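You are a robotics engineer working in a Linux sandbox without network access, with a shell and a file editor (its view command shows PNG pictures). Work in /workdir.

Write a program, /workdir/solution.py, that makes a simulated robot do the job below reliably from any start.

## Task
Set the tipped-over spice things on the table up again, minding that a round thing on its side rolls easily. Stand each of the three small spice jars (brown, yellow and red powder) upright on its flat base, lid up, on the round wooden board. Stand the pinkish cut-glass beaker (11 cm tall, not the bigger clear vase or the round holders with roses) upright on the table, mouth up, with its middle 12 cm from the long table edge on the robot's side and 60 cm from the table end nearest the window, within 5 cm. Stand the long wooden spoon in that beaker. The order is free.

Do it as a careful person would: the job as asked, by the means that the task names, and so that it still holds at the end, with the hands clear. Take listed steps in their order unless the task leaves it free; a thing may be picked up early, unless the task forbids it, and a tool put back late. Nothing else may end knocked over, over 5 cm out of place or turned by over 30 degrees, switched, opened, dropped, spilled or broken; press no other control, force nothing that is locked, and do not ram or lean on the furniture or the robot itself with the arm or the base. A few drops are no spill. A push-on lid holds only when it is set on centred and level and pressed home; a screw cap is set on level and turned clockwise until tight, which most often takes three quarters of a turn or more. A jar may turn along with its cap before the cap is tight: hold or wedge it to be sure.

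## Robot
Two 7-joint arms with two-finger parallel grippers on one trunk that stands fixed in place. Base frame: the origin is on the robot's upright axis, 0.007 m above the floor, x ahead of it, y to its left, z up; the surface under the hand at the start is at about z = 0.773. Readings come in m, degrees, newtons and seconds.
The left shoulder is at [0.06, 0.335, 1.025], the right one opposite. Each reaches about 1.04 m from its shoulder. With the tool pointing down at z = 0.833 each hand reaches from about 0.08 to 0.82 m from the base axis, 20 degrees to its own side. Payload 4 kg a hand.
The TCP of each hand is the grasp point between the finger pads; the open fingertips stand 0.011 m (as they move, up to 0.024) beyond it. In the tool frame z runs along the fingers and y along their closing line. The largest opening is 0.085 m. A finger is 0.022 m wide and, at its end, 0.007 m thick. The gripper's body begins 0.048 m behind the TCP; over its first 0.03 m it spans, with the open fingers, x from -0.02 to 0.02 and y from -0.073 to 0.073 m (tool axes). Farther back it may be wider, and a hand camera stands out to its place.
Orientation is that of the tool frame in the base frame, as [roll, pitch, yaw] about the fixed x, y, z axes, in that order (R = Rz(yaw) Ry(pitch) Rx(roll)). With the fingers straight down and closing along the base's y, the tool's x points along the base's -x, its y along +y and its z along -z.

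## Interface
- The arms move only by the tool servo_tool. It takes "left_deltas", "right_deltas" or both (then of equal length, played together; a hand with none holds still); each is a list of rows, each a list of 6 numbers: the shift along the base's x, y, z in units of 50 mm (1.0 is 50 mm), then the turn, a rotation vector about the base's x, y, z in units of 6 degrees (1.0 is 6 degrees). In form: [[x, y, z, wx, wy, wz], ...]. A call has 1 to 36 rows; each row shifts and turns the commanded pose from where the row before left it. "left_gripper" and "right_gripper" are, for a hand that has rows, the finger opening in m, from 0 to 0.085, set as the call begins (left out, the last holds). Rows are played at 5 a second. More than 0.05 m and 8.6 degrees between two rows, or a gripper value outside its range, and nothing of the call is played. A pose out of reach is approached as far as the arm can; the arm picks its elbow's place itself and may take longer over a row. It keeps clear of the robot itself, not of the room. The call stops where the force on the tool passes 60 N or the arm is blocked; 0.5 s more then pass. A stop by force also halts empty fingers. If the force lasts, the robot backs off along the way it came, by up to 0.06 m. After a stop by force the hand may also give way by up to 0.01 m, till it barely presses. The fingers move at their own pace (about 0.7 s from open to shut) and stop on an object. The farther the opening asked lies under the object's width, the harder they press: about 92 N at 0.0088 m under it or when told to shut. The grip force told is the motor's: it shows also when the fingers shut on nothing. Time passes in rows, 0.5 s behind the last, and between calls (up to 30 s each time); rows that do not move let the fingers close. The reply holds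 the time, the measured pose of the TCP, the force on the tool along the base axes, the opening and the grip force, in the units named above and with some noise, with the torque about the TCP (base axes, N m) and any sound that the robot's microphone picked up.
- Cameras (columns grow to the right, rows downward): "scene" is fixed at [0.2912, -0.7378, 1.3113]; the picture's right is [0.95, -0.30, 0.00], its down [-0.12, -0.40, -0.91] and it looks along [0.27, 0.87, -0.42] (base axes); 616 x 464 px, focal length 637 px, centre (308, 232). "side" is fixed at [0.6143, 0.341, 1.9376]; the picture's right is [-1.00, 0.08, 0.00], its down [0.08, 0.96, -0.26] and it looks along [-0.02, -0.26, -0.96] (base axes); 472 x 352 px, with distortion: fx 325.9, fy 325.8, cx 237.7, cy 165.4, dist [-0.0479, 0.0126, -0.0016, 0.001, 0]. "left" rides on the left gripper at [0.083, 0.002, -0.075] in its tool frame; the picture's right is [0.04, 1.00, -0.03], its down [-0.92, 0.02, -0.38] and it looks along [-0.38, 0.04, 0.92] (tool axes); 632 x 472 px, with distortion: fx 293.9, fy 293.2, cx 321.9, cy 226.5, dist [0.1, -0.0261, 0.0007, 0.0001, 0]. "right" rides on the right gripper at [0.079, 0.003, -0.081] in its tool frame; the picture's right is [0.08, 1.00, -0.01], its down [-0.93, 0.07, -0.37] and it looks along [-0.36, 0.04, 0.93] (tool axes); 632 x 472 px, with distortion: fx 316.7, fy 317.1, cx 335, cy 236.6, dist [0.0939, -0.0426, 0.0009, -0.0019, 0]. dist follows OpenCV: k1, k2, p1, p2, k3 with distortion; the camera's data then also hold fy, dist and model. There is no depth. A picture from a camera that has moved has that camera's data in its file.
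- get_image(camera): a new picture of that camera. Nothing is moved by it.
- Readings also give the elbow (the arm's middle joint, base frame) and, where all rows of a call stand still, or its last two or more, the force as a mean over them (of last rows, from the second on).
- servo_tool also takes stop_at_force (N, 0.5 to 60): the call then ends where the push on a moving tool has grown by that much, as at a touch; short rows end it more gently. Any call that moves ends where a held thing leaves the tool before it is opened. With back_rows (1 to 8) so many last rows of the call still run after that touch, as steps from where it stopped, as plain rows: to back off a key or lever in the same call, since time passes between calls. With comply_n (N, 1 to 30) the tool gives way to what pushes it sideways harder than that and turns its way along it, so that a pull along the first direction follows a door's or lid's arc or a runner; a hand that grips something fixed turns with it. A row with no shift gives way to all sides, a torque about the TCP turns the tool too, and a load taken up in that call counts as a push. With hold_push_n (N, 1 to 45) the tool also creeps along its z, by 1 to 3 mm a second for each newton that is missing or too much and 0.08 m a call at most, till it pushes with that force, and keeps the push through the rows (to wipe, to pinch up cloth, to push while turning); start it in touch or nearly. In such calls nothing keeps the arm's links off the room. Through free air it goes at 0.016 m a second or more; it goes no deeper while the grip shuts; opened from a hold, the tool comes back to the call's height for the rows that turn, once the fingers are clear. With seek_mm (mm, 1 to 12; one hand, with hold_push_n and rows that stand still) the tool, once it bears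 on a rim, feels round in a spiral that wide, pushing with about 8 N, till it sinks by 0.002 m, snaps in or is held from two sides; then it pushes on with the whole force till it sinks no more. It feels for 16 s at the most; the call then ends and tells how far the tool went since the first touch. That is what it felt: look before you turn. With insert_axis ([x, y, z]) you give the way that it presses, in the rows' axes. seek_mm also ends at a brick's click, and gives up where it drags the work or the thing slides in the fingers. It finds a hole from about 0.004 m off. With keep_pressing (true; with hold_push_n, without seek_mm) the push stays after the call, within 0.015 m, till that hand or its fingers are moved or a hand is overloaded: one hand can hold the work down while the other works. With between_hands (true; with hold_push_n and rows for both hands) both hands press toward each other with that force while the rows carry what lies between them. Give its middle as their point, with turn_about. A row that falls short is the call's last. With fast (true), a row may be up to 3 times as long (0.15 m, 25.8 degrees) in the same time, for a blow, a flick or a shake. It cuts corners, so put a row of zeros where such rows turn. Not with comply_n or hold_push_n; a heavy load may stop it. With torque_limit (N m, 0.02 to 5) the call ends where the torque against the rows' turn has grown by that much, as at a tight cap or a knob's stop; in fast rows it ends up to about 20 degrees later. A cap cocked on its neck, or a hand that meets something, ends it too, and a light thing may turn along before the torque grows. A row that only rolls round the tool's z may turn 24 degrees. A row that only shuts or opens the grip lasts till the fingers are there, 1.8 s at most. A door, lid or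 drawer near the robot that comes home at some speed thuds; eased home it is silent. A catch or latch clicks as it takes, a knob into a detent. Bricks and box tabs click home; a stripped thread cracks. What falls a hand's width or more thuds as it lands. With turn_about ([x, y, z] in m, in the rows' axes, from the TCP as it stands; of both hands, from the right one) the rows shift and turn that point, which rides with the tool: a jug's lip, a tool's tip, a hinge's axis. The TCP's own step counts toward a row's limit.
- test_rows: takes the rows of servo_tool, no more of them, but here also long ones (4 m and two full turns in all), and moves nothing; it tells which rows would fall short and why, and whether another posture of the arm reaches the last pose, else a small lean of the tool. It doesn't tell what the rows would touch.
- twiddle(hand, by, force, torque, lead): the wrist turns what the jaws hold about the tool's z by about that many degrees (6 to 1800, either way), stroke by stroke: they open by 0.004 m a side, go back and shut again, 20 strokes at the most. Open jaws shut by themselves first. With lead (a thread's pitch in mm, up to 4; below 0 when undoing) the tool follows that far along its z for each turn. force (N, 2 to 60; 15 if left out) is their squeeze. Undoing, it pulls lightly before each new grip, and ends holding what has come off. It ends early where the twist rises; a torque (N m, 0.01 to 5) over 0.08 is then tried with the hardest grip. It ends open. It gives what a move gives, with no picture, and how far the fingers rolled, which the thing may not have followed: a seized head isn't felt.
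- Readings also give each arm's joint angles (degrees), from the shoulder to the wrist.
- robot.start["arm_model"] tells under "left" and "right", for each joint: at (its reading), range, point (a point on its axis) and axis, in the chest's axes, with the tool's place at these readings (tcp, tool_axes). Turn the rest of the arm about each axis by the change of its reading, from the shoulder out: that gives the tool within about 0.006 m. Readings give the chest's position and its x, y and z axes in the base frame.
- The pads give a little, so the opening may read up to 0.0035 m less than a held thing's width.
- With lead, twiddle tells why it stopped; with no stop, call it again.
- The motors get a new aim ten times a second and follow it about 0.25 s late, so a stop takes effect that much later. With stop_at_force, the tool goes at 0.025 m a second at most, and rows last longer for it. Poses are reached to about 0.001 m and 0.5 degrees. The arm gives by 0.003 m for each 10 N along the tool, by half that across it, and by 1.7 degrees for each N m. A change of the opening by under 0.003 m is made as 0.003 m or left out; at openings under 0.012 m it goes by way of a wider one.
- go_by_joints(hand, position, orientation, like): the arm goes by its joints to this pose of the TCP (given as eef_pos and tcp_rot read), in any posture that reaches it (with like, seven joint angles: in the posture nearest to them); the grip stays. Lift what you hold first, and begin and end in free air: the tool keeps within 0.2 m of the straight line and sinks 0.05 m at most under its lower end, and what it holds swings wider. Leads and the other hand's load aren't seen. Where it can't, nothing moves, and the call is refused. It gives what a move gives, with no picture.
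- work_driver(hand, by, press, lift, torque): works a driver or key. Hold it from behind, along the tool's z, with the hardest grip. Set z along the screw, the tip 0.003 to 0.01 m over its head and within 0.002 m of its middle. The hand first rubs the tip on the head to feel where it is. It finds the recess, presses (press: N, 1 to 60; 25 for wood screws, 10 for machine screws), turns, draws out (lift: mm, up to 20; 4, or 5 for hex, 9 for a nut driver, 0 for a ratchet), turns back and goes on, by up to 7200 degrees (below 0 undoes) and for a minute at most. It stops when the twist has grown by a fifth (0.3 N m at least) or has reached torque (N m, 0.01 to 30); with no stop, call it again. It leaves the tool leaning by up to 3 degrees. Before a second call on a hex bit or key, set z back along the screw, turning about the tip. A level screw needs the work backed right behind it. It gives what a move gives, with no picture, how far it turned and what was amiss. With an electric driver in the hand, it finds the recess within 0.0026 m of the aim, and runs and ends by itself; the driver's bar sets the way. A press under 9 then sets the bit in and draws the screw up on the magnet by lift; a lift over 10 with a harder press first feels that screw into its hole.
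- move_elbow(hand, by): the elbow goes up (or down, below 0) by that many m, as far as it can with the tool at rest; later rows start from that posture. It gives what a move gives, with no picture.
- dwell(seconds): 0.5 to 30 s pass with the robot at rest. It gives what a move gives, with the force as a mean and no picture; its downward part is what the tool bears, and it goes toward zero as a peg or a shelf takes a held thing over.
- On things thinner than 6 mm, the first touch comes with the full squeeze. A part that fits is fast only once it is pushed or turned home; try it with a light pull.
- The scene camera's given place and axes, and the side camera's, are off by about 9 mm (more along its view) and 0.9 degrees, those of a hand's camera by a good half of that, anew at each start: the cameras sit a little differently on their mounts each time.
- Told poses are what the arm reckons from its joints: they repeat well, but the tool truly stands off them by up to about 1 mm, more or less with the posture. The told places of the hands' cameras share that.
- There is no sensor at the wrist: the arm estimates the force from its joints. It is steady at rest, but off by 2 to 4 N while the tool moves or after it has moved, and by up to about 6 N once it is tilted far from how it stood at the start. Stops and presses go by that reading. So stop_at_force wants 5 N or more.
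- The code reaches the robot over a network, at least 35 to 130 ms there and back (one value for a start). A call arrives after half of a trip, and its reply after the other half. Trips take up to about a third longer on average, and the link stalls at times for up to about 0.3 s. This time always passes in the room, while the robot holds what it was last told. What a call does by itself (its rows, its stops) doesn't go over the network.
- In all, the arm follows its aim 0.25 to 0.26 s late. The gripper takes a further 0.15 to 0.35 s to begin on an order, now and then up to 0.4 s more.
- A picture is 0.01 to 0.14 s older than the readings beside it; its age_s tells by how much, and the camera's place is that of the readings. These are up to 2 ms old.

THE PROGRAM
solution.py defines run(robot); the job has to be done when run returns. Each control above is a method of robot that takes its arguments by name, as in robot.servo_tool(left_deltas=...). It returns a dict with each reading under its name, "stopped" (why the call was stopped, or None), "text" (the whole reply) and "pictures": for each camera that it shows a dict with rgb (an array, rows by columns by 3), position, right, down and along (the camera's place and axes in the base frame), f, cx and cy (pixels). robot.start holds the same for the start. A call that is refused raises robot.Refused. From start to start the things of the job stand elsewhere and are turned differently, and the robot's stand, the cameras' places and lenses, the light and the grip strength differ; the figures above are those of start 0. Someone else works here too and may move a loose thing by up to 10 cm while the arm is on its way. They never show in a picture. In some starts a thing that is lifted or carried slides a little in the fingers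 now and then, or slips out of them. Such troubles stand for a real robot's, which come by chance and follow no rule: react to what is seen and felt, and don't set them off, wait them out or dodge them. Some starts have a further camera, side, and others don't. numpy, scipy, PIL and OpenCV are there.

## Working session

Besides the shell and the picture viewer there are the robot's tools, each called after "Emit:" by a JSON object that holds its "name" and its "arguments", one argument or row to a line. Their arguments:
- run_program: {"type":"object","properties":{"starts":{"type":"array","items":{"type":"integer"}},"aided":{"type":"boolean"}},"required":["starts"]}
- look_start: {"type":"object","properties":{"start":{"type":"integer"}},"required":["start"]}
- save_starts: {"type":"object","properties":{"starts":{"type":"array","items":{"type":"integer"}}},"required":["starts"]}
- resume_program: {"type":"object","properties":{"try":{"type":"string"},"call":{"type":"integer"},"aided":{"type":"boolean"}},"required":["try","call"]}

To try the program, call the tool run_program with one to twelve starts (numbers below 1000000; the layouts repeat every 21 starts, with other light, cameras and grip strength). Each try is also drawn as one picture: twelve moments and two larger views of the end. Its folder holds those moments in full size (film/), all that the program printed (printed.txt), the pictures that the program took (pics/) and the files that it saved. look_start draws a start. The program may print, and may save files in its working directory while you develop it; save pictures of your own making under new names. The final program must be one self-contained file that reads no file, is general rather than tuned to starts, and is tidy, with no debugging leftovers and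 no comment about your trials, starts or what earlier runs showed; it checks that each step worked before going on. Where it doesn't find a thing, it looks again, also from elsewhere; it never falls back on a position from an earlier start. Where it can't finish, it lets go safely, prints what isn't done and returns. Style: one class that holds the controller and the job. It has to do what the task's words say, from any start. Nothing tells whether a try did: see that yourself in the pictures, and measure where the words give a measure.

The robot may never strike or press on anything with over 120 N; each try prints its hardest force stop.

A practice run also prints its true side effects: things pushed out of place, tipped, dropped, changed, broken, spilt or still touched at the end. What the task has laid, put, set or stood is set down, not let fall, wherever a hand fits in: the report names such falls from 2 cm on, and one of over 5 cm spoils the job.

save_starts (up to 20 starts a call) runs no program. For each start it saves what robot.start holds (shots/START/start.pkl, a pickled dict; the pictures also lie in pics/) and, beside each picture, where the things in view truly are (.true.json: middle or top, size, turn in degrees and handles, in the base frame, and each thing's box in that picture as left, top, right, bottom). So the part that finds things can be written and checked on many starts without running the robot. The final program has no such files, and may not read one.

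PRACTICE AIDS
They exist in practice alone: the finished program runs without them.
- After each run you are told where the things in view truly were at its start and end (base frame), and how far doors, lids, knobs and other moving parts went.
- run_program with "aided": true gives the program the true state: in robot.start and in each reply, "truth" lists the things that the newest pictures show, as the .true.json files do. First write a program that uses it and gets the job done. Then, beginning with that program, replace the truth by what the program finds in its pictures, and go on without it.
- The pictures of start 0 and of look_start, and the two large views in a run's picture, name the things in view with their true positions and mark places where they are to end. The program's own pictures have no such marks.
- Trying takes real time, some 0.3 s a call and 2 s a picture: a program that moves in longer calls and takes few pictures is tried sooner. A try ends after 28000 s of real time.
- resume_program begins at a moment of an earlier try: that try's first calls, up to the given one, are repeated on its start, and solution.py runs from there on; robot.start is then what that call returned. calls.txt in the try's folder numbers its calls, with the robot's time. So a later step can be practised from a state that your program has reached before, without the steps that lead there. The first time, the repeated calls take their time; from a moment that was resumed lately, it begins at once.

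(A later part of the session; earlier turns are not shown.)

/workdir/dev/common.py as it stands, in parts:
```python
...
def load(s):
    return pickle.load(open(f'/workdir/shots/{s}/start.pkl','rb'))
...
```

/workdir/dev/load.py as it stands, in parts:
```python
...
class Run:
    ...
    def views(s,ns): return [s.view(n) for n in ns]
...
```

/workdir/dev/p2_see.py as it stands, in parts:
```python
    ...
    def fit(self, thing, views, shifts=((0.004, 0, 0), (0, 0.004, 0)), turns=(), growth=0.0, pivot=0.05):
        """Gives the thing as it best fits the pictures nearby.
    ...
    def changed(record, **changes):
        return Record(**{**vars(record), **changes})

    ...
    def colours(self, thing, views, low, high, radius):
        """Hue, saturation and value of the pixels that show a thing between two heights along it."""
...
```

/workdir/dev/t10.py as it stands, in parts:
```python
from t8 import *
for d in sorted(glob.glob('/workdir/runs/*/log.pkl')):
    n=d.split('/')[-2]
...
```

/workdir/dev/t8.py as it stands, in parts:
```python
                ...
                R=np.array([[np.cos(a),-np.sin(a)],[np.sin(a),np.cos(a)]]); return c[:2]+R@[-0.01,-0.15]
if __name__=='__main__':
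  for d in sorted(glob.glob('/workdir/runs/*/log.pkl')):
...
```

Emit:
{"name": "run_program", "arguments": {
  "starts": [900009,900011,900002,900016,900018,900012,900008,900010,900014,900003],
  "aided": true
}}

```text
start 900009: the program ran to its end; ended at 788 s after 472 calls; force stops 0; side effects: none; picture: runs/011_start900009/film.png
truly, at the start (base frame, m): cumin jar middle [0.731, -0.078, 0.835], turned 79.0 degrees; round wooden board middle [0.908, -0.089, 0.796], turned -94.0 degrees; turmeric jar middle [0.746, -0.174, 0.835], turned 144.0 degrees; paprika jar middle [0.759, 0.026, 0.835], turned -118.0 degrees; cut glass beaker middle [0.705, -0.327, 0.837], turned -102.0 degrees; table front strip top [0.577, -0.08, 0.784], turned -94.0 degrees; wooden spoon middle [0.563, 0.181, 0.791], turned 76.0 degrees; lid middle [0.746, -0.174, 0.88], turned 144.0 degrees; lid middle [0.731, -0.078, 0.88], turned 79.0 degrees
truly, at the end (base frame, m): cumin jar middle [0.799, -0.083, 0.857], turned 83.0 degrees; round wooden board middle [0.908, -0.089, 0.796], turned -94.0 degrees; turmeric jar middle [0.824, -0.178, 0.857], turned -171.0 degrees; paprika jar middle [0.85, -0.005, 0.857], turned -130.0 degrees; cut glass beaker middle [0.558, -0.229, 0.837], turned 157.0 degrees; table front strip top [0.577, -0.08, 0.784], turned -94.0 degrees; wooden spoon middle [0.587, -0.253, 0.922], turned 141.0 degrees; lid middle [0.799, -0.083, 0.901], turned 83.0 degrees; lid middle [0.824, -0.178, 0.901], turned -171.0 degrees; mug middle [0.575, 0.504, 0.83], turned 34.0 degrees; lid middle [0.85, -0.005, 0.901], turned -130.0 degrees; flowered plate middle [0.841, -0.358, 0.796], turned -66.0 degrees; steel snack bowl middle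 [0.751, 0.352, 0.806], turned -91.0 degrees; glass mixing bowl middle [0.925, -0.105, 0.851], turned -94.0 degrees
truly, parts that move: kitchen scale tare button slides from 0 (shut) to 2 (open) mm: -0 at the start, -0 to -0 on the way, -0 at the end
Looking again, since the jar is slipping out.
Looking again, since the beaker is slipping out.
Looking again, since the arm was stopped: stopped in row 5 (left hand): the held thing left the tool; the commanded pose is now the measured one.
Looking again, since the spoon is slipping out.
Looking again, since the right arm did not get to its resting place.
Looking again, since the right arm did not get to its resting place.
Looking again, since the right arm did not get to its resting place.
Looking again, since the right arm did not get to its resting place.
Looking again, since the right arm did not get to its resting place.
Looking again, since the right arm did not get to its resting place.
Looking again, since the right arm did not get to its resting place.
Looking again, since the right arm did not get to its resting place.
Looking again, since the right arm did not get to its resting place.
Looking again, since the right arm did not get to its resting place.
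Looking again, since the right arm did not get to its resting place.
Looking again, since the right arm did not get to its resting place.
Looking again, since the right arm did not get to its resting place.
Looking again, since the right arm did not get to its resting place.
Looking again, since the right arm did not get to its resting place.
Looking again, since the right arm did not get to its resting place.
Not done: standing the spoon in the beaker.

start 900011: the program ran to its end; ended at 733 s after 392 calls; force stops 0; side effects: none; picture: runs/011_start900011/film.png
truly, at the start (base frame, m): cumin jar middle [0.642, 0.027, 0.795], turned 96.0 degrees; round wooden board middle [0.892, 0.073, 0.786], turned -88.0 degrees; turmeric jar middle [0.74, -0.042, 0.825], turned -89.0 degrees; paprika jar middle [0.729, 0.174, 0.825], turned 46.0 degrees; cut glass beaker middle [0.707, -0.194, 0.827], turned -102.0 degrees; table front strip top [0.562, 0.048, 0.774], turned -88.0 degrees; wooden spoon middle [0.468, 0.435, 0.781], turned -103.0 degrees; lid middle [0.551, -0.276, 0.881], turned 140.0 degrees; lid middle [0.729, 0.174, 0.87], turned 46.0 degrees; mug middle [0.629, 0.355, 0.822], turned -47.0 degrees; masala tin middle [0.551, -0.276, 0.83], turned 140.0 degrees; lid middle [0.598, 0.023, 0.795], turned 95.0 degrees
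truly, at the end (base frame, m): cumin jar middle [0.782, 0.066, 0.846], turned -1.0 degrees; round wooden board middle [0.892, 0.073, 0.786], turned -88.0 degrees; turmeric jar middle [0.819, -0.021, 0.846], turned -30.0 degrees; paprika jar middle [0.827, 0.149, 0.846], turned 50.0 degrees; cut glass beaker middle [0.557, -0.101, 0.827], turned -132.0 degrees; table front strip top [0.562, 0.048, 0.774], turned -88.0 degrees; wooden spoon middle [0.591, -0.119, 0.911], turned 149.0 degrees; lid middle [0.551, -0.276, 0.881], turned 140.0 degrees; masala tin middle [0.551, -0.276, 0.83], turned 140.0 degrees; mug middle [0.629, 0.355, 0.822], turned -47.0 degrees
truly, parts that move: kitchen scale tare button slides from 0 (shut) to 2 (open) mm: -0 at the start, -0 to -0 on the way, -0 at the end
Looking again, since the jar is slipping out.
Looking again, since the jar is slipping out.
Looking again, since the beaker is no longer where it was.
All done.

start 900002: the program ran to its end; ended at 1039 s after 523 calls; force stops 0; side effects: crystal jar tipped; picture: runs/011_start900002/film.png
truly, at the start (base frame, m): cumin jar middle [0.633, 0.002, 0.795], turned 103.0 degrees; round wooden board middle [0.897, 0.089, 0.786], turned -87.0 degrees; turmeric jar middle [0.679, -0.083, 0.795], turned -52.0 degrees; paprika jar middle [0.725, 0.162, 0.825], turned 47.0 degrees; cut glass beaker middle [0.716, -0.191, 0.825], turned -81.0 degrees; table front strip top [0.568, 0.056, 0.774], turned -87.0 degrees; wooden spoon middle [0.534, 0.246, 0.781], turned 130.0 degrees; lid middle [0.573, -0.369, 0.881], turned -94.0 degrees; lid middle [0.59, -0.008, 0.795], turned 103.0 degrees; lid middle [0.644, -0.11, 0.794], turned -52.0 degrees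; masala tin middle [0.573, -0.369, 0.83], turned -94.0 degrees
truly, at the end (base frame, m): cumin jar middle [0.802, 0.081, 0.847], turned -151.0 degrees; round wooden board middle [0.897, 0.089, 0.786], turned -87.0 degrees; turmeric jar middle [0.813, 0.009, 0.847], turned 90.0 degrees; paprika jar middle [0.809, 0.157, 0.847], turned 63.0 degrees; cut glass beaker middle [0.526, -0.505, 0.81], turned 106.0 degrees; table front strip top [0.568, 0.056, 0.774], turned -87.0 degrees; wooden spoon middle [0.505, 0.227, 0.781], turned 100.0 degrees; lid middle [0.573, -0.369, 0.881], turned -94.0 degrees; mug middle [0.521, 0.479, 0.819], turned -96.0 degrees; masala tin middle [0.573, -0.369, 0.83], turned -94.0 degrees
truly, parts that move: kitchen scale tare button slides from 0 (shut) to 2 (open) mm: -0 at the start, -0 to -0 on the way, -0 at the end
Looking again, since the jar is slipping out.
Looking again, since the jar is slipping out.
Looking again, since the beaker is slipping out.
Looking again, since the beaker is no longer where it was.
Looking again, since the beaker is slipping out.
Looking again, since what is left was not found or is out of reach.
Looking again, since what is left was not found or is out of reach.
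Looking again, since what is left was not found or is out of reach.
Looking again, since what is left was not found or is out of reach.
Not done: standing the beaker at its place; standing the spoon in the beaker.

start 900016: the program ran to its end; ended at 969 s after 533 calls; force stops 0; side effects: none; picture: runs/011_start900016/film.png
truly, at the start (base frame, m): cumin jar middle [0.557, -0.103, 0.792], turned 101.0 degrees; round wooden board middle [0.831, -0.027, 0.783], turned -90.0 degrees; turmeric jar middle [0.595, -0.202, 0.792], turned -54.0 degrees; paprika jar middle [0.664, 0.059, 0.822], turned 100.0 degrees; cut glass beaker middle [0.645, -0.285, 0.825], turned -97.0 degrees; table front strip top [0.5, -0.044, 0.77], turned -90.0 degrees; wooden spoon middle [0.503, 0.296, 0.778], turned -56.0 degrees; lid middle [0.664, 0.059, 0.866], turned 100.0 degrees; lid middle [0.513, -0.112, 0.792], turned 101.0 degrees
truly, at the end (base frame, m): cumin jar middle [0.729, -0.031, 0.844], turned -127.0 degrees; round wooden board middle [0.831, -0.027, 0.783], turned -90.0 degrees; turmeric jar middle [0.755, -0.118, 0.844], turned 85.0 degrees; paprika jar middle [0.761, 0.054, 0.844], turned 130.0 degrees; cut glass beaker middle [0.49, -0.193, 0.825], turned -22.0 degrees; table front strip top [0.5, -0.044, 0.77], turned -90.0 degrees; wooden spoon middle [0.479, -0.23, 0.912], turned 71.0 degrees; lid middle [0.439, 0.612, 0.877], turned -105.0 degrees; masala tin middle [0.439, 0.612, 0.827], turned -105.0 degrees; steel snack bowl middle [0.677, 0.4, 0.792], turned -79.0 degrees
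truly, parts that move: kitchen scale tare button slides from 0 (shut) to 2 (open) mm: -0 at the start, -0 to -0 on the way, -0 at the end
Looking again, since the jar is slipping out.
Looking again, since the beaker is no longer where it was.
Looking again, since the beaker is no longer where it was.
Looking again, since the spoon is slipping out.
All done.

start 900018: the program ran to its end; ended at 754 s after 328 calls; force stops 0; side effects: none; picture: runs/011_start900018/film.png
truly, at the start (base frame, m): cumin jar middle [0.677, 0.045, 0.847], turned -87.0 degrees; round wooden board middle [0.836, 0.054, 0.786], turned -88.0 degrees; turmeric jar middle [0.633, -0.104, 0.794], turned -49.0 degrees; paprika jar middle [0.569, 0.186, 0.794], turned -108.0 degrees; cut glass beaker middle [0.653, -0.226, 0.827], turned -84.0 degrees; table front strip top [0.506, 0.028, 0.773], turned -88.0 degrees; wooden spoon middle [0.458, 0.433, 0.781], turned 166.0 degrees; lid middle [0.503, -0.35, 0.88], turned 113.0 degrees; lid middle [0.527, 0.199, 0.794], turned -108.0 degrees; lid middle [0.677, 0.045, 0.891], turned -87.0 degrees; masala tin middle [0.503, -0.35, 0.829], turned 113.0 degrees; lid middle [0.599, -0.133, 0.794], turned -49.0 degrees
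truly, at the end (base frame, m): cumin jar middle [0.735, 0.064, 0.847], turned -12.0 degrees; round wooden board middle [0.836, 0.055, 0.786], turned -88.0 degrees; turmeric jar middle [0.643, 0.02, 0.795], turned 171.0 degrees; paprika jar middle [0.713, 0.134, 0.819], turned -28.0 degrees; cut glass beaker middle [0.653, -0.226, 0.827], turned -84.0 degrees; table front strip top [0.506, 0.028, 0.773], turned -88.0 degrees; wooden spoon middle [0.458, 0.433, 0.781], turned 166.0 degrees; lid middle [0.503, -0.35, 0.88], turned 113.0 degrees; masala tin middle [0.503, -0.35, 0.829], turned 113.0 degrees; lid middle [0.432, 0.626, 0.88], turned 51.0 degrees; masala tin middle [0.432, 0.626, 0.829], turned 51.0 degrees; steel snack bowl middle [0.671, 0.492, 0.795], turned -125.0 degrees; kitchen scale tare button middle [0.632, 0.611, 0.792], slid to -0.0 (shut 0.0, open 0.002); saucer of chana dal middle [0.706, 0.328, 0.784], turned -61.0 degrees
truly, parts that move: kitchen scale tare button slides from 0 (shut) to 2 (open) mm: -0 at the start, -0 to -0 on the way, -0 at the end
Looking again, since the jar is slipping out.
Looking again, since the jar is slipping out.
Looking again, since the arm was stopped: stopped in row 2 (right hand): the force on the tool changed by as much as was asked; the commanded pose now lies on the row's line, as far along as the tool got.
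Looking again, since the arm was stopped: stopped in row 2 (right hand): the force on the tool changed by as much as was asked; the commanded pose now lies on the row's line, as far along as the tool got.
Looking again, since the arm was stopped: stopped in row 2 (right hand): the force on the tool changed by as much as was asked; the commanded pose now lies on the row's line, as far along as the tool got.
Looking again, since the arm was stopped: stopped in row 3 (right hand): the force on the tool changed by as much as was asked; the commanded pose now lies on the row's line, as far along as the tool got.
Looking again, since the arm was stopped: stopped in row 2 (right hand): the force on the tool changed by as much as was asked; the commanded pose now lies on the row's line, as far along as the tool got.
Not done: standing 2 of the jars on the board; standing the beaker at its place; standing the spoon in the beaker.

start 900012: the program ran to its end; ended at 2003 s after 1159 calls; force stops 0; side effects: water glass was pushed out of place; picture: runs/011_start900012/film.png
truly, at the start (base frame, m): cumin jar middle [0.593, 0.117, 0.803], turned -86.0 degrees; round wooden board middle [0.893, 0.141, 0.794], turned -85.0 degrees; turmeric jar middle [0.673, -0.052, 0.803], turned -48.0 degrees; paprika jar middle [0.608, 0.237, 0.803], turned -110.0 degrees; cut glass beaker middle [0.727, -0.147, 0.837], turned -68.0 degrees; table front strip top [0.565, 0.096, 0.782], turned -85.0 degrees; wooden spoon middle [0.54, 0.181, 0.79], turned -10.0 degrees; lid middle [0.548, -0.261, 0.889], turned -131.0 degrees; lid middle [0.549, 0.113, 0.803], turned -86.0 degrees; masala tin middle [0.548, -0.261, 0.838], turned -131.0 degrees
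truly, at the end (base frame, m): cumin jar middle [0.783, 0.133, 0.856], turned 52.0 degrees; round wooden board middle [0.893, 0.141, 0.794], turned -85.0 degrees; turmeric jar middle [0.819, 0.039, 0.856], turned 85.0 degrees; paprika jar middle [0.822, 0.209, 0.856], turned 47.0 degrees; cut glass beaker middle [0.655, -0.411, 0.837], turned 149.0 degrees; table front strip top [0.565, 0.096, 0.782], turned -85.0 degrees; wooden spoon middle [0.542, 0.178, 0.79], turned 6.0 degrees; lid middle [0.548, -0.261, 0.889], turned -131.0 degrees; masala tin middle [0.548, -0.261, 0.838], turned -131.0 degrees; saucer of chana dal middle [0.72, 0.438, 0.793], turned -28.0 degrees; steel snack bowl middle [0.686, 0.577, 0.803], turned -130.0 degrees
truly, parts that move: kitchen scale tare button slides from 0 (shut) to 2 (open) mm: -0 at the start, -0 to -0 on the way, -0 at the end
Looking again, since the jar is slipping out.
Looking again, since the jar is slipping out.
Looking again, since what is left was not found or is out of reach.
Looking again, since what is left was not found or is out of reach.
Looking again, since the beaker could not be set down.
Looking again, since the beaker is no longer where it was.
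Looking again, since the beaker could not be set down.
Looking again, since the beaker could not be set down.
Looking again, since the beaker could not be set down.
Not done: standing the beaker at its place; standing the spoon in the beaker.

start 900008: the program ran to its end; ended at 1268 s after 644 calls; force stops 0; side effects: none; picture: runs/011_start900008/film.png
truly, at the start (base frame, m): cumin jar middle [0.6, -0.062, 0.809], turned -94.0 degrees; round wooden board middle [0.838, -0.066, 0.801], turned -96.0 degrees; turmeric jar middle [0.589, -0.205, 0.809], turned -59.0 degrees; paprika jar middle [0.685, 0.04, 0.839], turned 96.0 degrees; cut glass beaker middle [0.616, -0.303, 0.842], turned -78.0 degrees; table front strip top [0.508, -0.048, 0.788], turned -96.0 degrees; wooden spoon middle [0.637, 0.109, 0.796], turned 88.0 degrees; lid middle [0.685, 0.04, 0.884], turned 96.0 degrees; lid middle [0.556, -0.059, 0.808], turned -94.0 degrees; lid middle [0.551, -0.228, 0.809], turned -59.0 degrees
truly, at the end (base frame, m): cumin jar middle [0.733, -0.057, 0.862], turned 60.0 degrees; round wooden board middle [0.838, -0.066, 0.801], turned -96.0 degrees; turmeric jar middle [0.753, -0.15, 0.862], turned 94.0 degrees; paprika jar middle [0.784, 0.018, 0.862], turned 120.0 degrees; cut glass beaker middle [0.483, -0.199, 0.842], turned -92.0 degrees; table front strip top [0.508, -0.048, 0.788], turned -96.0 degrees; wooden spoon middle [0.503, -0.232, 0.929], turned 121.0 degrees
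truly, parts that move: kitchen scale tare button slides from 0 (shut) to 2 (open) mm: -0 at the start, -0 to -0 on the way, -0 at the end
Looking again, since the jar is slipping out.
Looking again, since the jar is slipping out.
Looking again, since the arm was stopped: stopped in row 10 (left hand): the held thing left the tool; the commanded pose is now the measured one.
Looking again, since what is left was not found or is out of reach.
Looking again, since what is left was not found or is out of reach.
Looking again, since what is left was not found or is out of reach.
Looking again, since the beaker is slipping out.
Looking again, since what is left was not found or is out of reach.
Looking again, since what is left was not found or is out of reach.
All done.

start 900010: the program ran to its end; ended at 957 s after 554 calls; force stops 0; side effects: none; picture: runs/011_start900010/film.png
truly, at the start (base frame, m): cumin jar middle [0.617, -0.039, 0.797], turned -86.0 degrees; round wooden board middle [0.862, -0.034, 0.788], turned -91.0 degrees; turmeric jar middle [0.641, -0.19, 0.797], turned -58.0 degrees; paprika jar middle [0.699, 0.056, 0.827], turned 89.0 degrees; cut glass beaker middle [0.667, -0.304, 0.831], turned -106.0 degrees; table front strip top [0.531, -0.041, 0.776], turned -91.0 degrees; wooden spoon middle [0.498, 0.033, 0.783], turned 113.0 degrees; lid middle [0.607, 0.155, 0.883], turned -90.0 degrees; masala tin middle [0.607, 0.155, 0.832], turned -90.0 degrees; lid middle [0.573, -0.042, 0.797], turned -86.0 degrees; lid middle [0.699, 0.056, 0.871], turned 89.0 degrees; tumbler middle [0.484, -0.436, 0.821], turned 17.0 degrees; lid middle [0.604, -0.214, 0.797], turned -58.0 degrees
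truly, at the end (base frame, m): cumin jar middle [0.759, -0.015, 0.849], turned 113.0 degrees; round wooden board middle [0.862, -0.034, 0.788], turned -91.0 degrees; turmeric jar middle [0.765, -0.108, 0.849], turned 103.0 degrees; paprika jar middle [0.767, 0.044, 0.849], turned -2.0 degrees; cut glass beaker middle [0.517, -0.195, 0.831], turned -71.0 degrees; table front strip top [0.531, -0.041, 0.776], turned -91.0 degrees; wooden spoon middle [0.547, -0.222, 0.918], turned 140.0 degrees; tumbler middle [0.484, -0.436, 0.821], turned 17.0 degrees; lid middle [0.607, 0.155, 0.883], turned -90.0 degrees
truly, parts that move: kitchen scale tare button slides from 0 (shut) to 2 (open) mm: -0 at the start, -0 to -0 on the way, -0 at the end
Looking again, since the jar is slipping out.
Looking again, since the jar is slipping out.
Looking again, since the spoon is slipping out.
All done.

start 900014: the program ran to its end; ended at 898 s after 506 calls; force stops 0; side effects: none; picture: runs/011_start900014/film.png
truly, at the start (base frame, m): cumin jar middle [0.612, -0.01, 0.797], turned -86.0 degrees; round wooden board middle [0.853, -0.003, 0.789], turned -92.0 degrees; turmeric jar middle [0.637, -0.144, 0.797], turned -55.0 degrees; paprika jar middle [0.615, 0.12, 0.797], turned -118.0 degrees; cut glass beaker middle [0.648, -0.26, 0.832], turned -103.0 degrees; table front strip top [0.522, -0.008, 0.776], turned -92.0 degrees; wooden spoon middle [0.488, 0.4, 0.784], turned -2.0 degrees; lid middle [0.576, 0.141, 0.796], turned -118.0 degrees; lid middle [0.601, -0.17, 0.797], turned -55.0 degrees; mug middle [0.544, -0.397, 0.824], turned -52.0 degrees; lid middle [0.568, -0.013, 0.796], turned -86.0 degrees
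truly, at the end (base frame, m): cumin jar middle [0.748, -0.001, 0.85], turned 75.0 degrees; round wooden board middle [0.853, -0.003, 0.789], turned -92.0 degrees; turmeric jar middle [0.756, -0.081, 0.85], turned 107.0 degrees; paprika jar middle [0.792, 0.075, 0.85], turned 60.0 degrees; cut glass beaker middle [0.51, -0.155, 0.832], turned -51.0 degrees; table front strip top [0.522, -0.008, 0.776], turned -92.0 degrees; wooden spoon middle [0.539, -0.182, 0.92], turned 138.0 degrees; lid middle [0.538, 0.621, 0.883], turned 100.0 degrees; mug middle [0.544, -0.397, 0.824], turned -52.0 degrees; masala tin middle [0.538, 0.621, 0.832], turned 100.0 degrees
truly, parts that move: kitchen scale tare button slides from 0 (shut) to 2 (open) mm: -0 at the start, -0 to -0 on the way, -0 at the end
Looking again, since the spoon is slipping out.
All done.

start 900003: the program ran to its end; ended at 888 s after 481 calls; force stops 0; side effects: crystal jar tipped; picture: runs/011_start900003/film.png
truly, at the start (base frame, m): cumin jar middle [0.645, -0.018, 0.794], turned -82.0 degrees; round wooden board middle [0.891, -0.005, 0.785], turned -90.0 degrees; turmeric jar middle [0.694, -0.151, 0.794], turned -54.0 degrees; paprika jar middle [0.652, 0.106, 0.794], turned -112.0 degrees; cut glass beaker middle [0.701, -0.278, 0.827], turned -89.0 degrees; table front strip top [0.56, -0.019, 0.772], turned -90.0 degrees; wooden spoon middle [0.494, 0.236, 0.78], turned 74.0 degrees; lid middle [0.501, -0.391, 0.88], turned 176.0 degrees; lid middle [0.61, 0.122, 0.794], turned -112.0 degrees; lid middle [0.601, -0.024, 0.794], turned -82.0 degrees; masala tin middle [0.501, -0.391, 0.829], turned 176.0 degrees; lid middle [0.658, -0.177, 0.794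], turned -54.0 degrees
truly, at the end (base frame, m): cumin jar middle [0.764, -0.015, 0.846], turned 54.0 degrees; round wooden board middle [0.891, -0.005, 0.785], turned -90.0 degrees; turmeric jar middle [0.826, -0.107, 0.846], turned 58.0 degrees; paprika jar middle [0.827, 0.067, 0.846], turned 41.0 degrees; cut glass beaker middle [0.532, -0.574, 0.811], turned 122.0 degrees; table front strip top [0.56, -0.019, 0.772], turned -90.0 degrees; wooden spoon middle [0.494, 0.236, 0.78], turned 74.0 degrees; lid middle [0.501, -0.391, 0.88], turned 176.0 degrees; masala tin middle [0.501, -0.391, 0.829], turned 176.0 degrees; mug middle [0.626, 0.522, 0.82], turned 110.0 degrees; steel snack bowl middle [0.721, 0.412, 0.795], turned -46.0 degrees
truly, parts that move: kitchen scale tare button slides from 0 (shut) to 2 (open) mm: -0 at the start, -0 to -0 on the way, -0 at the end
Looking again, since the jar is slipping out.
Looking again, since the jar is slipping out.
Looking again, since what is left was not found or is out of reach.
Looking again, since what is left was not found or is out of reach.
Looking again, since what is left was not found or is out of reach.
Looking again, since what is left was not found or is out of reach.
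Looking again, since what is left was not found or is out of reach.
Looking again, since what is left was not found or is out of reach.
Looking again, since what is left was not found or is out of reach.
Not done: standing the beaker at its place; standing the spoon in the beaker.
```

```bash
cd /workdir/runs; n=$(grep -n "STRESS drop" 011_start900009/dbg.txt | tail -1 | cut -d: -f1); grep PLAN 011_start900009/dbg.txt | tail -1; sed -n "$((n-3)),$((n+14))p" 011_start900009/dbg.txt | cut -c1-520; echo; awk '/STRESS drop/{c++} c>=2' 011_start900018/dbg.txt | grep -E "PLAN|  jar|REFIT|stopped" | cut -c1-170 | head -24
```

```text
PLAN spoon right 1.3 0.036 [  0.68   -0.327   0.807   0.     -0.    -65.043] [  0.57   -0.24    0.96   58.985 -49.495 -40.   ]
  # 360 servo 635.2 r n5 [ 0.571 -0.183  1.08 ] F[-1.  2. -2.] w0.0112 g30.1 q[ 59  19  18 106  66  55  64] e1.42  
INHAND 120 sc0.74/0.74 slide [0 0 2] turn 3 fit wooden spoon [ 1 -1 -1] assumed  spoon [0 0 0]
  # 363 servo 636.9 r n4 [ 0.569 -0.195  1.089] F[-1.  0. -3.] w0.0112 g29.8 q[ 58  17  19 108  68  54  64] e1.42  
STRESS drop
  # 364 servo 638.9 r n5 [ 0.569 -0.195  1.089] F[-1.  1. -2.] w0.0301 g0.1 q[ 58  17  19 108  68  54  64] e1.42  [('heard', 'thud, thud')]
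  # 366 servo 642.3 r n5 [ 0.569 -0.195  1.089] F[-1.  1. -2.] w0.036 g0.0 q[ 58  18  19 107  67  54  65] e1.42  
  # 367 servo 644.9 r n10 [ 0.505 -0.158  1.131] F[-0.  1.  0.] w0.0365 g0.0 q[ 66  12  14 105  62  68  68] e1.44  
  # 368 servo 647.0 l n8 [0.45 0.42 1.12] F[ 1.  2. -1.] w0.0851 g0.0 q[-39  20   0  81 -34  98 119] e1.42  
  # 369 go_by 648.5 l n0 [0.45 0.42 1.12] F[ 0.  2. -1.] w0.0851 g0.0 q[-42  11   1  94 -40  85 120] e1.44  
  # 370 servo 650.5 r n7 [ 0.506 -0.159  1.131] F[0. 1. 0.] w0.036 g0.1 q[56 10 14 92 38 68 94] e1.44  
  # 371 go_by 655.7 r n0 [ 0.45 -0.42  1.12] F[-0. -1.  1.] w0.0365 g0.2 q[-41  11   2  94 -40  85 121] e1.44  
  # 387 servo 669.7 l n5 [0.441 0.524 1.15 ] F[ 1. -1. -1.] w0.0851 g0.1 q[ 34   5  80  90 -22  75  36] e1.44  
  # 388 go_by 674.7 l n0 [0.45 0.42 1.12] F[ 0.  2. -0.] w0.0851 g0.1 q[-43  11   0  94 -40  85 120] e1.44  
  # 389 servo 676.3 r n5 [ 0.441 -0.525  1.15 ] F[0. 1. 0.] w0.0851 g0.0 q[ 36   6  84  89 -24  76  38] e1.44  
  # 390 go_by 681.2 r n0 [ 0.45 -0.42  1.12] F[ 0.  0. -1.] w0.0851 g0.1 q[-42  11   1  94 -40  85 120] e1.44  
SURVEY 122 table 0.7825 place [ 0.557 -0.228  0.782] board [ 0.906 -0.09   0.782] 0.9861 0.4399
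     jar [ 0.799 -0.083  0.856] ax[0. 0. 1.] sz1.00 sc0.83 ~cumin jar [0 0 0]
     jar [ 0.824 -0.179  0.856] ax[0. 0. 1.] sz1.00 sc0.79 ~turmeric jar [0 0 0]

     jar [0.643 0.018 0.794] ax[-0.16 -0.99  0.  ] sz1.00 sc0.82 ~turmeric jar [ 0 -2 -1]
     jar [0.734 0.063 0.848] ax[0. 0. 1.] sz1.00 sc0.81 ~cumin jar [0 0 0]
     jar [0.712 0.132 0.818] ax[-0.46 -0.89  0.  ] sz1.00 sc0.69 ~paprika jar [-1 -1 -1]
PLAN jar right 21.5 0.066 [  0.641   0.004   0.8     5.591  34.551 -99.192] [ 0.722  0.001  0.862 38.891 38.891 45.   ]
REFIT 52 jar [0.643 0.02  0.794] ax[-0.16 -0.99  0.  ] sz1.00 sc0.81 ~turmeric jar [ 0  0 -1] moved [0 2 0]
REFIT 53 jar [0.643 0.02  0.794] ax[-0.16 -0.99  0.  ] sz1.00 sc0.69 ~turmeric jar [ 0  0 -1] moved [0 0 0]
  # 166 servo 352.5 r n4 [0.64 0.   0.81] F[-2.  2.  2.] w0.0663 g0.1 q[ 18  53   4  78 -54  45 -75] e1.27 stopped in row 2 (right hand): the force on the tool changed by
     jar [0.734 0.064 0.848] ax[0. 0. 1.] sz1.00 sc0.83 ~cumin jar [0 0 0]
     jar [0.643 0.018 0.794] ax[-0.16 -0.99  0.  ] sz1.00 sc0.83 ~turmeric jar [ 0 -1 -1]
     jar [0.712 0.132 0.818] ax[-0.47 -0.88  0.  ] sz1.00 sc0.71 ~paprika jar [-1 -1 -1]
PLAN jar right 21.5 0.066 [ 0.641  0.004  0.799  6.992 44.454 81.062] [   0.725    0.001    0.862   22.5     38.971 -120.   ]
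REFIT 64 jar [0.643 0.018 0.794] ax[-0.16 -0.99  0.  ] sz1.00 sc0.76 ~turmeric jar [ 0 -1 -1] moved [0 0 0]
REFIT 65 jar [0.643 0.018 0.794] ax[-0.16 -0.99  0.  ] sz1.00 sc0.84 ~turmeric jar [ 0 -1 -1] moved [0 0 0]
  # 200 servo 439.4 r n4 [ 0.64  -0.005  0.81 ] F[-2.  0.  2.] w0.0663 g0.1 q[  1  57 -18  82 -48  35 111] e1.25 stopped in row 2 (right hand): the force on the tool chan
     jar [0.643 0.018 0.794] ax[-0.16 -0.99  0.  ] sz1.00 sc0.82 ~turmeric jar [ 0 -2 -1]
     jar [0.734 0.064 0.847] ax[0. 0. 1.] sz1.00 sc0.81 ~cumin jar [0 0 0]
     jar [0.712 0.132 0.818] ax[-0.47 -0.88  0.  ] sz1.00 sc0.70 ~paprika jar [ 0 -1 -1]
PLAN jar right 22.9 0.066 [  0.641   0.004   0.8     5.546  34.558 -99.117] [ 0.724  0.     0.862 27.5   47.631 60.   ]
REFIT 76 jar [0.643 0.019 0.794] ax[-0.16 -0.99  0.  ] sz1.00 sc0.83 ~turmeric jar [ 0  0 -1] moved [0 1 0]
REFIT 77 jar [0.643 0.02  0.794] ax[-0.17 -0.99  0.  ] sz1.00 sc0.70 ~turmeric jar [ 0  0 -1] moved [0 0 0]
  # 234 servo 527.0 r n4 [0.64  0.001 0.81 ] F[-2.  0.  1.] w0.0663 g0.0 q[ 18  53   4  79 -54  44 -76] e1.28 stopped in row 2 (right hand): the force on the tool changed
     jar [0.734 0.064 0.848] ax[0. 0. 1.] sz1.00 sc0.84 ~cumin jar [0 0 0]
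     jar [0.643 0.018 0.794] ax[-0.16 -0.99  0.  ] sz1.00 sc0.83 ~turmeric jar [ 0 -1 -1]
     jar [0.712 0.133 0.818] ax[-0.47 -0.88  0.  ] sz1.00 sc0.73 ~paprika jar [ 0 -1 -1]
```

```bash
cd /workdir/runs; tail -n +$(grep -n "PLAN spoon right 1.3" 011_start900009/dbg.txt | tail -1 | cut -d: -f1) 011_start900009/dbg.txt | grep -B4 -A5 -m1 -E "REFUSED|out of reach" | cut -c1-620; echo; for s in 900002 900003 900012 900008; do echo == $s;  awk '/STRESS lay/{c++} c>=1' 011_start$s/dbg.txt | grep -E "PLAN|  beaker|REFIT fail|SURVEY" | cut -c1-150 | sed 's/SURVEY \([0-9]*\).*/S\1/' | head -14; done
```

```text
REFIT 150 beaker [ 0.559 -0.23   0.837] ax[0. 0. 1.] sz0.98 sc0.72 ~cut glass beaker [ 0 -1  0] moved [0 0 0]
  # 438 servo 758.1 r n30 [ 0.571 -0.24   0.954] F[ 0.  0. -0.] w0.0112 g30.1 q[  89   74   76  117   26   16 -112] e1.13 stopped in row 22 (right hand): the force on the tool changed by as much as was asked; the commanded pose now lies on the row's line, as far along as the tool got 
  # 439 servo 760.3 r n5 [ 0.57  -0.239  0.954] F[-1. -1. -0.] w0.036 g0.1 q[  90   74   76  117   26   16 -112] e1.13  
  # 440 servo 762.9 r n10 [ 0.507 -0.185  0.973] F[-2.  1. -1.] w0.036 g0.0 q[ 101   69   74  116   26   30 -112] e1.17  
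  # 441 servo 763.7 r n9 [ 0.507 -0.186  0.978] F[-1.  1. -1.] w0.036 g0.0 q[ 101   68   74  116   26   30 -112] e1.17  [('right hand out of reach, approached as far as the arm can', "row 1 (row 1: the arm would meet the robot's body; short by 0.016 m and 0.0 degrees)")]
  # 442 servo 764.5 r n30 [ 0.507 -0.186  0.977] F[-1.  1. -1.] w0.036 g0.0 q[ 101   68   74  116   26   30 -112] e1.17  [('right hand out of reach, approached as far as the arm can', "row 1 (row 1: the arm would meet the robot's body; short by 0.015 m and 0.0 degrees)")]
  # 443 servo 765.3 r n9 [ 0.507 -0.186  0.977] F[-1.  1. -1.] w0.036 g0.1 q[ 101   68   74  116   26   30 -112] e1.17  [('right hand out of reach, approached as far as the arm can', "row 1 (row 1: the arm would meet the robot's body; short by 0.015 m and 0.0 degrees)")]
  # 444 servo 766.0 r n30 [ 0.507 -0.186  0.978] F[-1.  1. -1.] w0.036 g0.0 q[ 101   68   74  116   26   30 -112] e1.17  [('right hand out of reach, approached as far as the arm can', "row 1 (row 1: the arm would meet the robot's body; short by 0.015 m and 0.0 degrees)")]
  # 445 servo 766.8 r n9 [ 0.507 -0.186  0.977] F[-1.  1. -1.] w0.036 g0.1 q[ 101   68   74  116   26   30 -112] e1.17  [('right hand out of reach, approached as far as the arm can', "row 1 (row 1: the arm would meet the robot's body; short by 0.015 m and 0.0 degrees)")]
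  # 446 servo 767.6 r n30 [ 0.507 -0.186  0.977] F[-1.  1. -1.] w0.036 g0.0 q[ 101   68   74  116   26   30 -112] e1.17  [('right hand out of reach, approached as far as the arm can', "row 1 (row 1: the arm would meet the robot's body; short by 0.015 m and 0.0 degrees)")]

== 900002
PLAN beaker right 2.3 0.085 [   0.717   -0.192    0.868   12.5     21.651 -120.   ] [ 0.528 -0.567  0.813 56.292 32.5   30.   ]
S108
     beaker [ 0.567 -0.544  0.813] ax[-0.88 -0.47  0.  ] sz0.94 sc0.65 ~cut glass beaker [0 0 3]
PLAN beaker right 0.3 0.085 [ 0.529 -0.564  0.813 57.302 30.684 28.168] [  0.568  -0.092   0.869   0.     25.    -90.   ]
S120
     beaker [ 0.559 -0.551  0.813] ax[-0.91 -0.41  0.  ] sz0.94 sc0.70 ~cut glass beaker [0 0 4]
PLAN beaker right 1.3 0.085 [   0.52    -0.568    0.813   41.      18.548 -155.659] [ 0.568 -0.092  0.868 22.5   38.971 60.   ]
REFIT failed 131 beaker [ 0.564 -0.554  0.813] ax[-0.94 -0.34  0.  ] sz0.94 sc0.49 ~cut glass beaker [ 5 -2  4] was beaker [ 0.555 -0.553  0.813] ax[-
S132
     beaker [ 0.558 -0.551  0.813] ax[-0.91 -0.41  0.  ] sz0.93 sc0.65 ~cut glass beaker [0 0 4]
PLAN beaker right 1.9 0.085 [ 0.52  -0.568  0.813 41.045 18.448 24.202] [   0.568   -0.092    0.868   22.5     38.971 -120.   ]
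S144
S154
S164
== 900003
PLAN beaker right 1.9 0.085 [  0.7    -0.278   0.874  17.678 -17.678 135.   ] [ 0.493 -0.6    0.813 56.292 32.5   30.   ]
S110
S120
     beaker [ 0.528 -0.578  0.813] ax[0.83 0.56 0.  ] sz0.94 sc0.52 ~cut glass beaker [-3 -3  1]
S130
S140
S150
     beaker [ 0.528 -0.578  0.813] ax[0.85 0.53 0.  ] sz0.94 sc0.51 ~cut glass beaker [-3 -4  1]
S160
S170
     beaker [ 0.53  -0.577  0.813] ax[0.87 0.5  0.  ] sz0.96 sc0.50 ~cut glass beaker [-1 -3  1]
S180
     beaker [ 0.533 -0.575  0.813] ax[-0.88 -0.48  0.  ] sz0.99 sc0.55 ~cut glass beaker [1 0 1]
== 900012
PLAN beaker right 1.2 0.085 [   0.581   -0.461    0.885   24.749   24.749 -135.   ] [ 0.558 -0.58   0.821 27.5   47.631 60.   ]
S130
     beaker [0.464 0.409 0.836] ax[0. 0. 1.] sz0.98 sc0.50 ~cut glass beaker [-116  958   15]
PLAN beaker left 0.0 0.085 [  0.464   0.409   0.88   -0.    -25.     90.   ] [  0.569  -0.054   0.88   -0.    -25.     90.   ]
S146
     beaker [ 0.58  -0.551  0.821] ax[0.58 0.81 0.  ] sz1.00 sc0.52 ~cut glass beaker [-1 -1  1]
S156
     beaker [ 0.58  -0.552  0.821] ax[0.58 0.82 0.  ] sz1.01 sc0.53 ~cut glass beaker [ 0 -2  1]
S166
     beaker [ 0.581 -0.55   0.821] ax[-0.6 -0.8  0. ] sz1.01 sc0.57 ~cut glass beaker [0 0 1]
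PLAN beaker right 40.5 0.085 [ 0.554 -0.586  0.821 38.719 52.209 53.439] [  0.569  -0.054   0.883   0.     25.    -90.   ]
S206
     beaker [ 0.61  -0.44   0.838] ax[0. 0. 1.] sz1.02 sc0.60 ~cut glass beaker [ 0 -2  1]
PLAN beaker right 40.4 0.085 [  0.61   -0.44    0.885  -0.    -25.    -90.   ] [ 0.569 -0.054  0.885  0.    25.    90.   ]
== 900008
PLAN beaker right 0.3 0.085 [  0.43   -0.365   0.89    6.47  -24.148 105.   ] [ 0.379 -0.488  0.828 32.5   56.292 60.   ]
S158
S168
S178
     beaker [ 0.43  -0.36   0.843] ax[0. 0. 1.] sz1.00 sc0.61 ~cut glass beaker [0 0 1]
PLAN beaker right 0.0 0.085 [   0.43    -0.36     0.889   12.5     21.651 -120.   ] [   0.483   -0.193    0.889    6.47    24.148 -105.   ]
S192
     beaker [ 0.482 -0.199  0.843] ax[0. 0. 1.] sz0.99 sc0.53 ~cut glass beaker [0 0 1]
PLAN spoon left 2.1 0.036 [  0.634   0.09    0.813  -0.     -0.    -92.598] [  0.491  -0.213   0.967  38.5   -66.684 -60.   ]
S224
     beaker [ 0.482 -0.199  0.843] ax[0. 0. 1.] sz0.99 sc0.54 ~cut glass beaker [0 0 1]
```

View /workdir/runs/011_start900018/film.png

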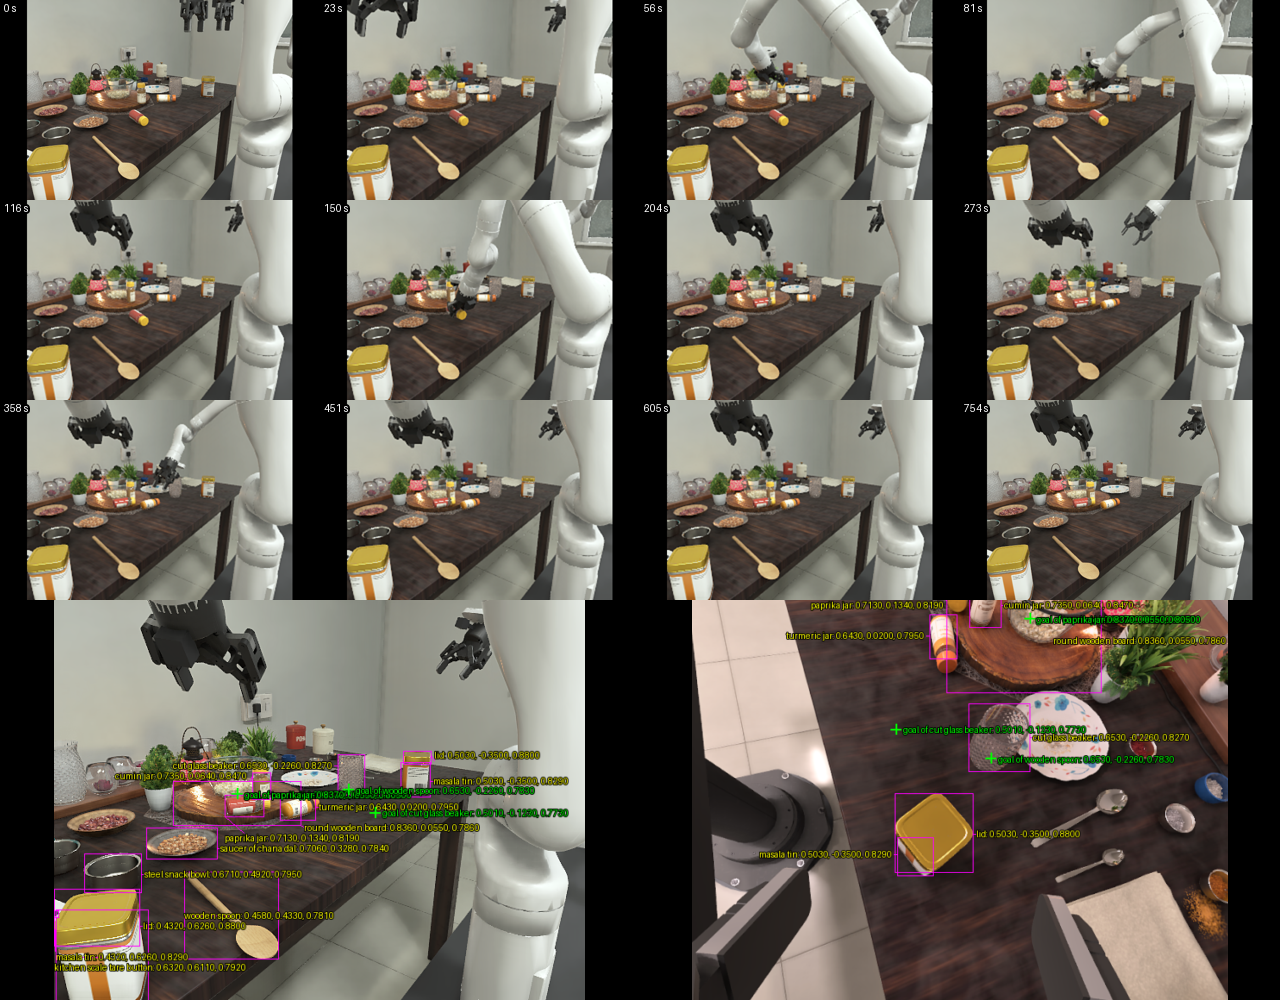

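```bash
cd /workdir/runs; for s in 900009 900011 900016 900010 900014; do echo == $s;  awk '/STRESS lay/{c++} c>=1' 011_start$s/dbg.txt | grep -E "  beaker" | cut -c1-110 | head -3; done; grep -A16 "PLAN beaker right 0.3" 011_start900002/dbg.txt | tail -11 | cut -c1-110
cd ../dev; cat > t11.py <<'E'
# beaker candidates in all logged surveys
from load import *
from multiprocessing import Pool
cv2.setNumThreads(1)
def one(n):
    r=Run(n); j=r.j; out=[]
    for e in [e for e in r.events if e[0]=='survey'][:12]:
        V=r.views(e[1]); T=V[-1].truth
        for name in ('cut glass beaker','tumbler','mug','masala tin'):
            if name not in T or T[name]['tilt']>10: continue
            if name in('mug','masala tin') and e[1][0]>2: continue
            g=Record(kind='beaker',at=np.r_[T[name]['centre'][:2],j.table_z],axes=np.eye(3),size=1.0)
            b=j.fit(g,V,growth=0.025); c=j.fit(j.changed(g,kind='cup'),V,shifts=0.004*np.eye(3),growth=0.04)
            h,s,v=j.colours(b,V,0.02,0.08,0.028)
            out.append(dict(run=n,no=e[1][0],name=name,b=b,cup=c.score,hsv=(h,s,v),err=np.linalg.norm(b.at-g.at)))
    return out
if __name__=='__main__':
    N=[d.split('/')[-2] for d in sorted(glob.glob('/workdir/runs/*/log.pkl')) if d.split('/')[-2]>='006']
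    with Pool(4) as p: R=sum(p.map(one,N,1),[])
    pickle.dump(R,open('/tmp/beak.pkl','wb'))
E
nproc; time OMP_NUM_THREADS=1 python t11.py
```

```text
== 900009
     beaker [ 0.675 -0.384  0.837] ax[0. 0. 1.] sz0.98 sc0.76 ~cut glass beaker [ 0 -1  0]
     beaker [ 0.558 -0.229  0.837] ax[0. 0. 1.] sz0.98 sc0.69 ~cut glass beaker [ 0 -1  0]
     beaker [ 0.558 -0.229  0.837] ax[0. 0. 1.] sz0.98 sc0.69 ~cut glass beaker [ 0 -1  0]
== 900011
     beaker [ 0.646 -0.246  0.828] ax[0. 0. 1.] sz0.97 sc0.70 ~cut glass beaker [0 0 1]
     beaker [ 0.557 -0.102  0.828] ax[0. 0. 1.] sz0.97 sc0.80 ~cut glass beaker [0 0 0]
     beaker [ 0.557 -0.101  0.828] ax[0. 0. 1.] sz0.97 sc0.73 ~cut glass beaker [0 0 0]
== 900016
     beaker [ 0.55  -0.43   0.825] ax[0. 0. 1.] sz1.02 sc0.60 ~cut glass beaker [1 0 0]
     beaker [ 0.55  -0.43   0.825] ax[0. 0. 1.] sz1.02 sc0.53 ~cut glass beaker [1 0 0]
     beaker [ 0.492 -0.193  0.825] ax[0. 0. 1.] sz1.01 sc0.57 ~cut glass beaker [1 0 0]
== 900010
     beaker [ 0.496 -0.607  0.815] ax[-0.85 -0.52  0.  ] sz0.95 sc0.56 ~cut glass beaker [-3 -5  1]
     beaker [ 0.517 -0.196  0.832] ax[0. 0. 1.] sz1.01 sc0.66 ~cut glass beaker [ 0 -1  0]
     beaker [ 0.517 -0.196  0.832] ax[0. 0. 1.] sz1.01 sc0.65 ~cut glass beaker [ 0 -1  0]
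== 900014
     beaker [0.525 0.108 0.816] ax[-0.04  1.    0.  ] sz0.99 sc0.66 ~cut glass beaker [0 1 0]
     beaker [ 0.511 -0.156  0.833] ax[0. 0. 1.] sz1.02 sc0.67 ~cut glass beaker [0 0 0]
     beaker [ 0.511 -0.156  0.833] ax[0. 0. 1.] sz1.02 sc0.68 ~cut glass beaker [0 0 0]
  # 324 servo 567.1 r n4 [ 0.527 -0.566  0.814] F[ 2.  1. -3.] w0.0853 g0.1 q[-58  57   0 111 -89  65 167] e1.
  # 325 servo 569.1 r n5 [ 0.527 -0.566  0.814] F[ 3.  1. -3.] w0.0707 g31.0 q[-58  57   0 111 -89  65 166] e1
  # 327 servo 571.9 r n5 [ 0.527 -0.566  0.836] F[ 2. -0. -0.] w0.0677 g20.9 q[-58  54   0 111 -88  65 164] e1
  # 329 servo 574.8 r n17 [ 0.527 -0.566  0.835] F[ 2.  1. -3.] w0.0677 g20.3 q[-58  54   0 111 -88  65 164] e
  # 330 servo 577.0 r n5 [ 0.527 -0.566  0.835] F[ 2.  1. -4.] w0.0853 g0.1 q[-58  54   0 111 -88  65 164] e1.
  # 331 servo 579.6 r n10 [ 0.458 -0.6    0.871] F[ 1.  1. -4.] w0.0853 g0.0 q[-66  49   4 112 -77  71 161] e1
  # 332 servo 582.3 r n10 [ 0.457 -0.6    1.12 ] F[ 1.  1. -3.] w0.0853 g0.1 q[-38  16  27  88 -47  81  99] e1
  # 333 go_by 584.3 r n0 [ 0.45 -0.42  1.12] F[ 1. -1. -1.] w0.0853 g0.0 q[-42  11   0  94 -40  85 121] e1.44 
  # 334 servo 586.3 l n7 [0.451 0.421 1.121] F[0. 0. 2.] w0.0853 g0.2 q[-40  19  -1  82 -35  97 118] e1.42  
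  # 335 go_by 587.7 l n0 [0.45 0.42 1.12] F[1. 0. 2.] w0.0853 g0.0 q[-43  11   0  94 -40  85 120] e1.44  
  # 351 servo 602.6 r n5 [ 0.469 -0.544  1.149] F[ 0.  0. -2.] w0.0853 g0.0 q[ 16   9  61  85 -21  74  42] e1.
2
real	1m35.801s
user	3m1.794s
sys	0m4.207s
```

```bash
cd /workdir/dev; cat > t12.py <<'E'
from load import *
R=pickle.load(open('/tmp/beak.pkl','rb'))
def feats(r):
    h,s,v=r['hsv']
    return [r['b'].score,r['cup'],r['b'].score-r['cup'],r['b'].size,np.mean((h<25)&(s<0.35)&(v>0.2)),np.median(h),np.median(s),np.median(v)]
print('score cup diff size pink hue sat val')
for name in ('cut glass beaker','tumbler','mug','masala tin'):
    F=np.array([feats(r) for r in R if r['name']==name]); print(name,len(F)); print(np.percentile(F,[0,2,10,50,90,98,100],axis=0).round(2))
print([(r['run'],r['no'],round(r['b'].score,2),r['b'].at[:2].round(2)) for r in R if r['name'][0]=='c' and r['b'].score<0.53])
E
python t12.py
```

```text
score cup diff size pink hue sat val
cut glass beaker 301
[[  0.48   0.39  -0.01   0.94   0.   -24.     0.     0.  ]
 [  0.52   0.43   0.02   0.97   0.   -17.14   0.     0.  ]
 [  0.58   0.45   0.07   0.99   0.89  -6.     0.07   0.41]
 [  0.66   0.49   0.17   1.01   0.99   5.45   0.1    0.47]
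 [  0.71   0.55   0.22   1.02   1.    17.14   0.15   0.58]
 [  0.76   0.59   0.24   1.03   1.    22.5    0.2    0.62]
 [  0.8    0.68   0.28   1.05   1.    26.9    0.25   0.66]]
tumbler 56
[[  0.29   0.4   -0.25   0.93   0.   -50.     0.     0.  ]
 [  0.31   0.43  -0.24   0.93   0.   -19.76   0.     0.  ]
 [  0.33   0.47  -0.22   0.94   0.   -13.5    0.     0.  ]
 [  0.37   0.54  -0.16   0.96   0.74   0.     0.04   0.31]
 [  0.48   0.62  -0.11   0.99   0.92  11.5    0.12   0.38]
 [  0.5    0.64  -0.09   1.01   0.96  19.5    0.13   0.53]
 [  0.5    0.65  -0.08   1.02   0.98 240.     0.16   0.54]]
mug 12
[[  0.3    0.67  -0.51   0.96   0.     0.     0.     0.  ]
 [  0.33   0.67  -0.5    0.96   0.    47.49   0.01   0.07]
 [  0.41   0.71  -0.47   0.98   0.   215.89   0.06   0.34]
 [  0.51   0.82  -0.33   0.99   0.05 218.04   0.5    0.52]
 [  0.57   0.91  -0.23   1.03   0.15 220.73   0.72   0.8 ]
 [  0.63   0.91  -0.07   1.04   0.18 220.84   0.75   0.82]
 [  0.64   0.92  -0.03   1.05   0.19 220.86   0.75   0.82]]
masala tin 33
[[  0.41   0.45  -0.12   1.05   0.     0.     0.     0.  ]
 [  0.42   0.45  -0.1    1.05   0.     0.     0.     0.  ]
 [  0.43   0.46  -0.07   1.05   0.     0.     0.     0.  ]
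 [  0.48   0.5   -0.03   1.07   0.05  32.73   0.48   0.64]
 [  0.52   0.55   0.02   1.09   0.18  44.11   0.65   0.81]
 [  0.53   0.56   0.04   1.09   0.26  73.12   0.7    0.88]
 [  0.54   0.57   0.05   1.09   0.28 120.     0.74   0.91]]
[('007_start7', 54, np.float64(0.52), array([ 0.53, -0.15])), ('007_start7', 78, np.float64(0.49), array([ 0.53, -0.15])), ('007_start7', 88, np.float64(0.48), array([ 0.53, -0.15])), ('007_start7', 98, np.float64(0.5), array([ 0.53, -0.15])), ('007_start7', 108, np.float64(0.52), array([ 0.53, -0.15])), ('008_start7', 84, np.float64(0.51), array([ 0.53, -0.15])), ('008_start7', 124, np.float64(0.5), array([ 0.53, -0.15])), ('011_start900008', 58, np.float64(0.51), array([ 0.43, -0.36])), ('011_start900008', 136, np.float64(0.52), array([ 0.43, -0.36])), ('011_start900016', 178, np.float64(0.52), array([ 0.49, -0.19]))]
```

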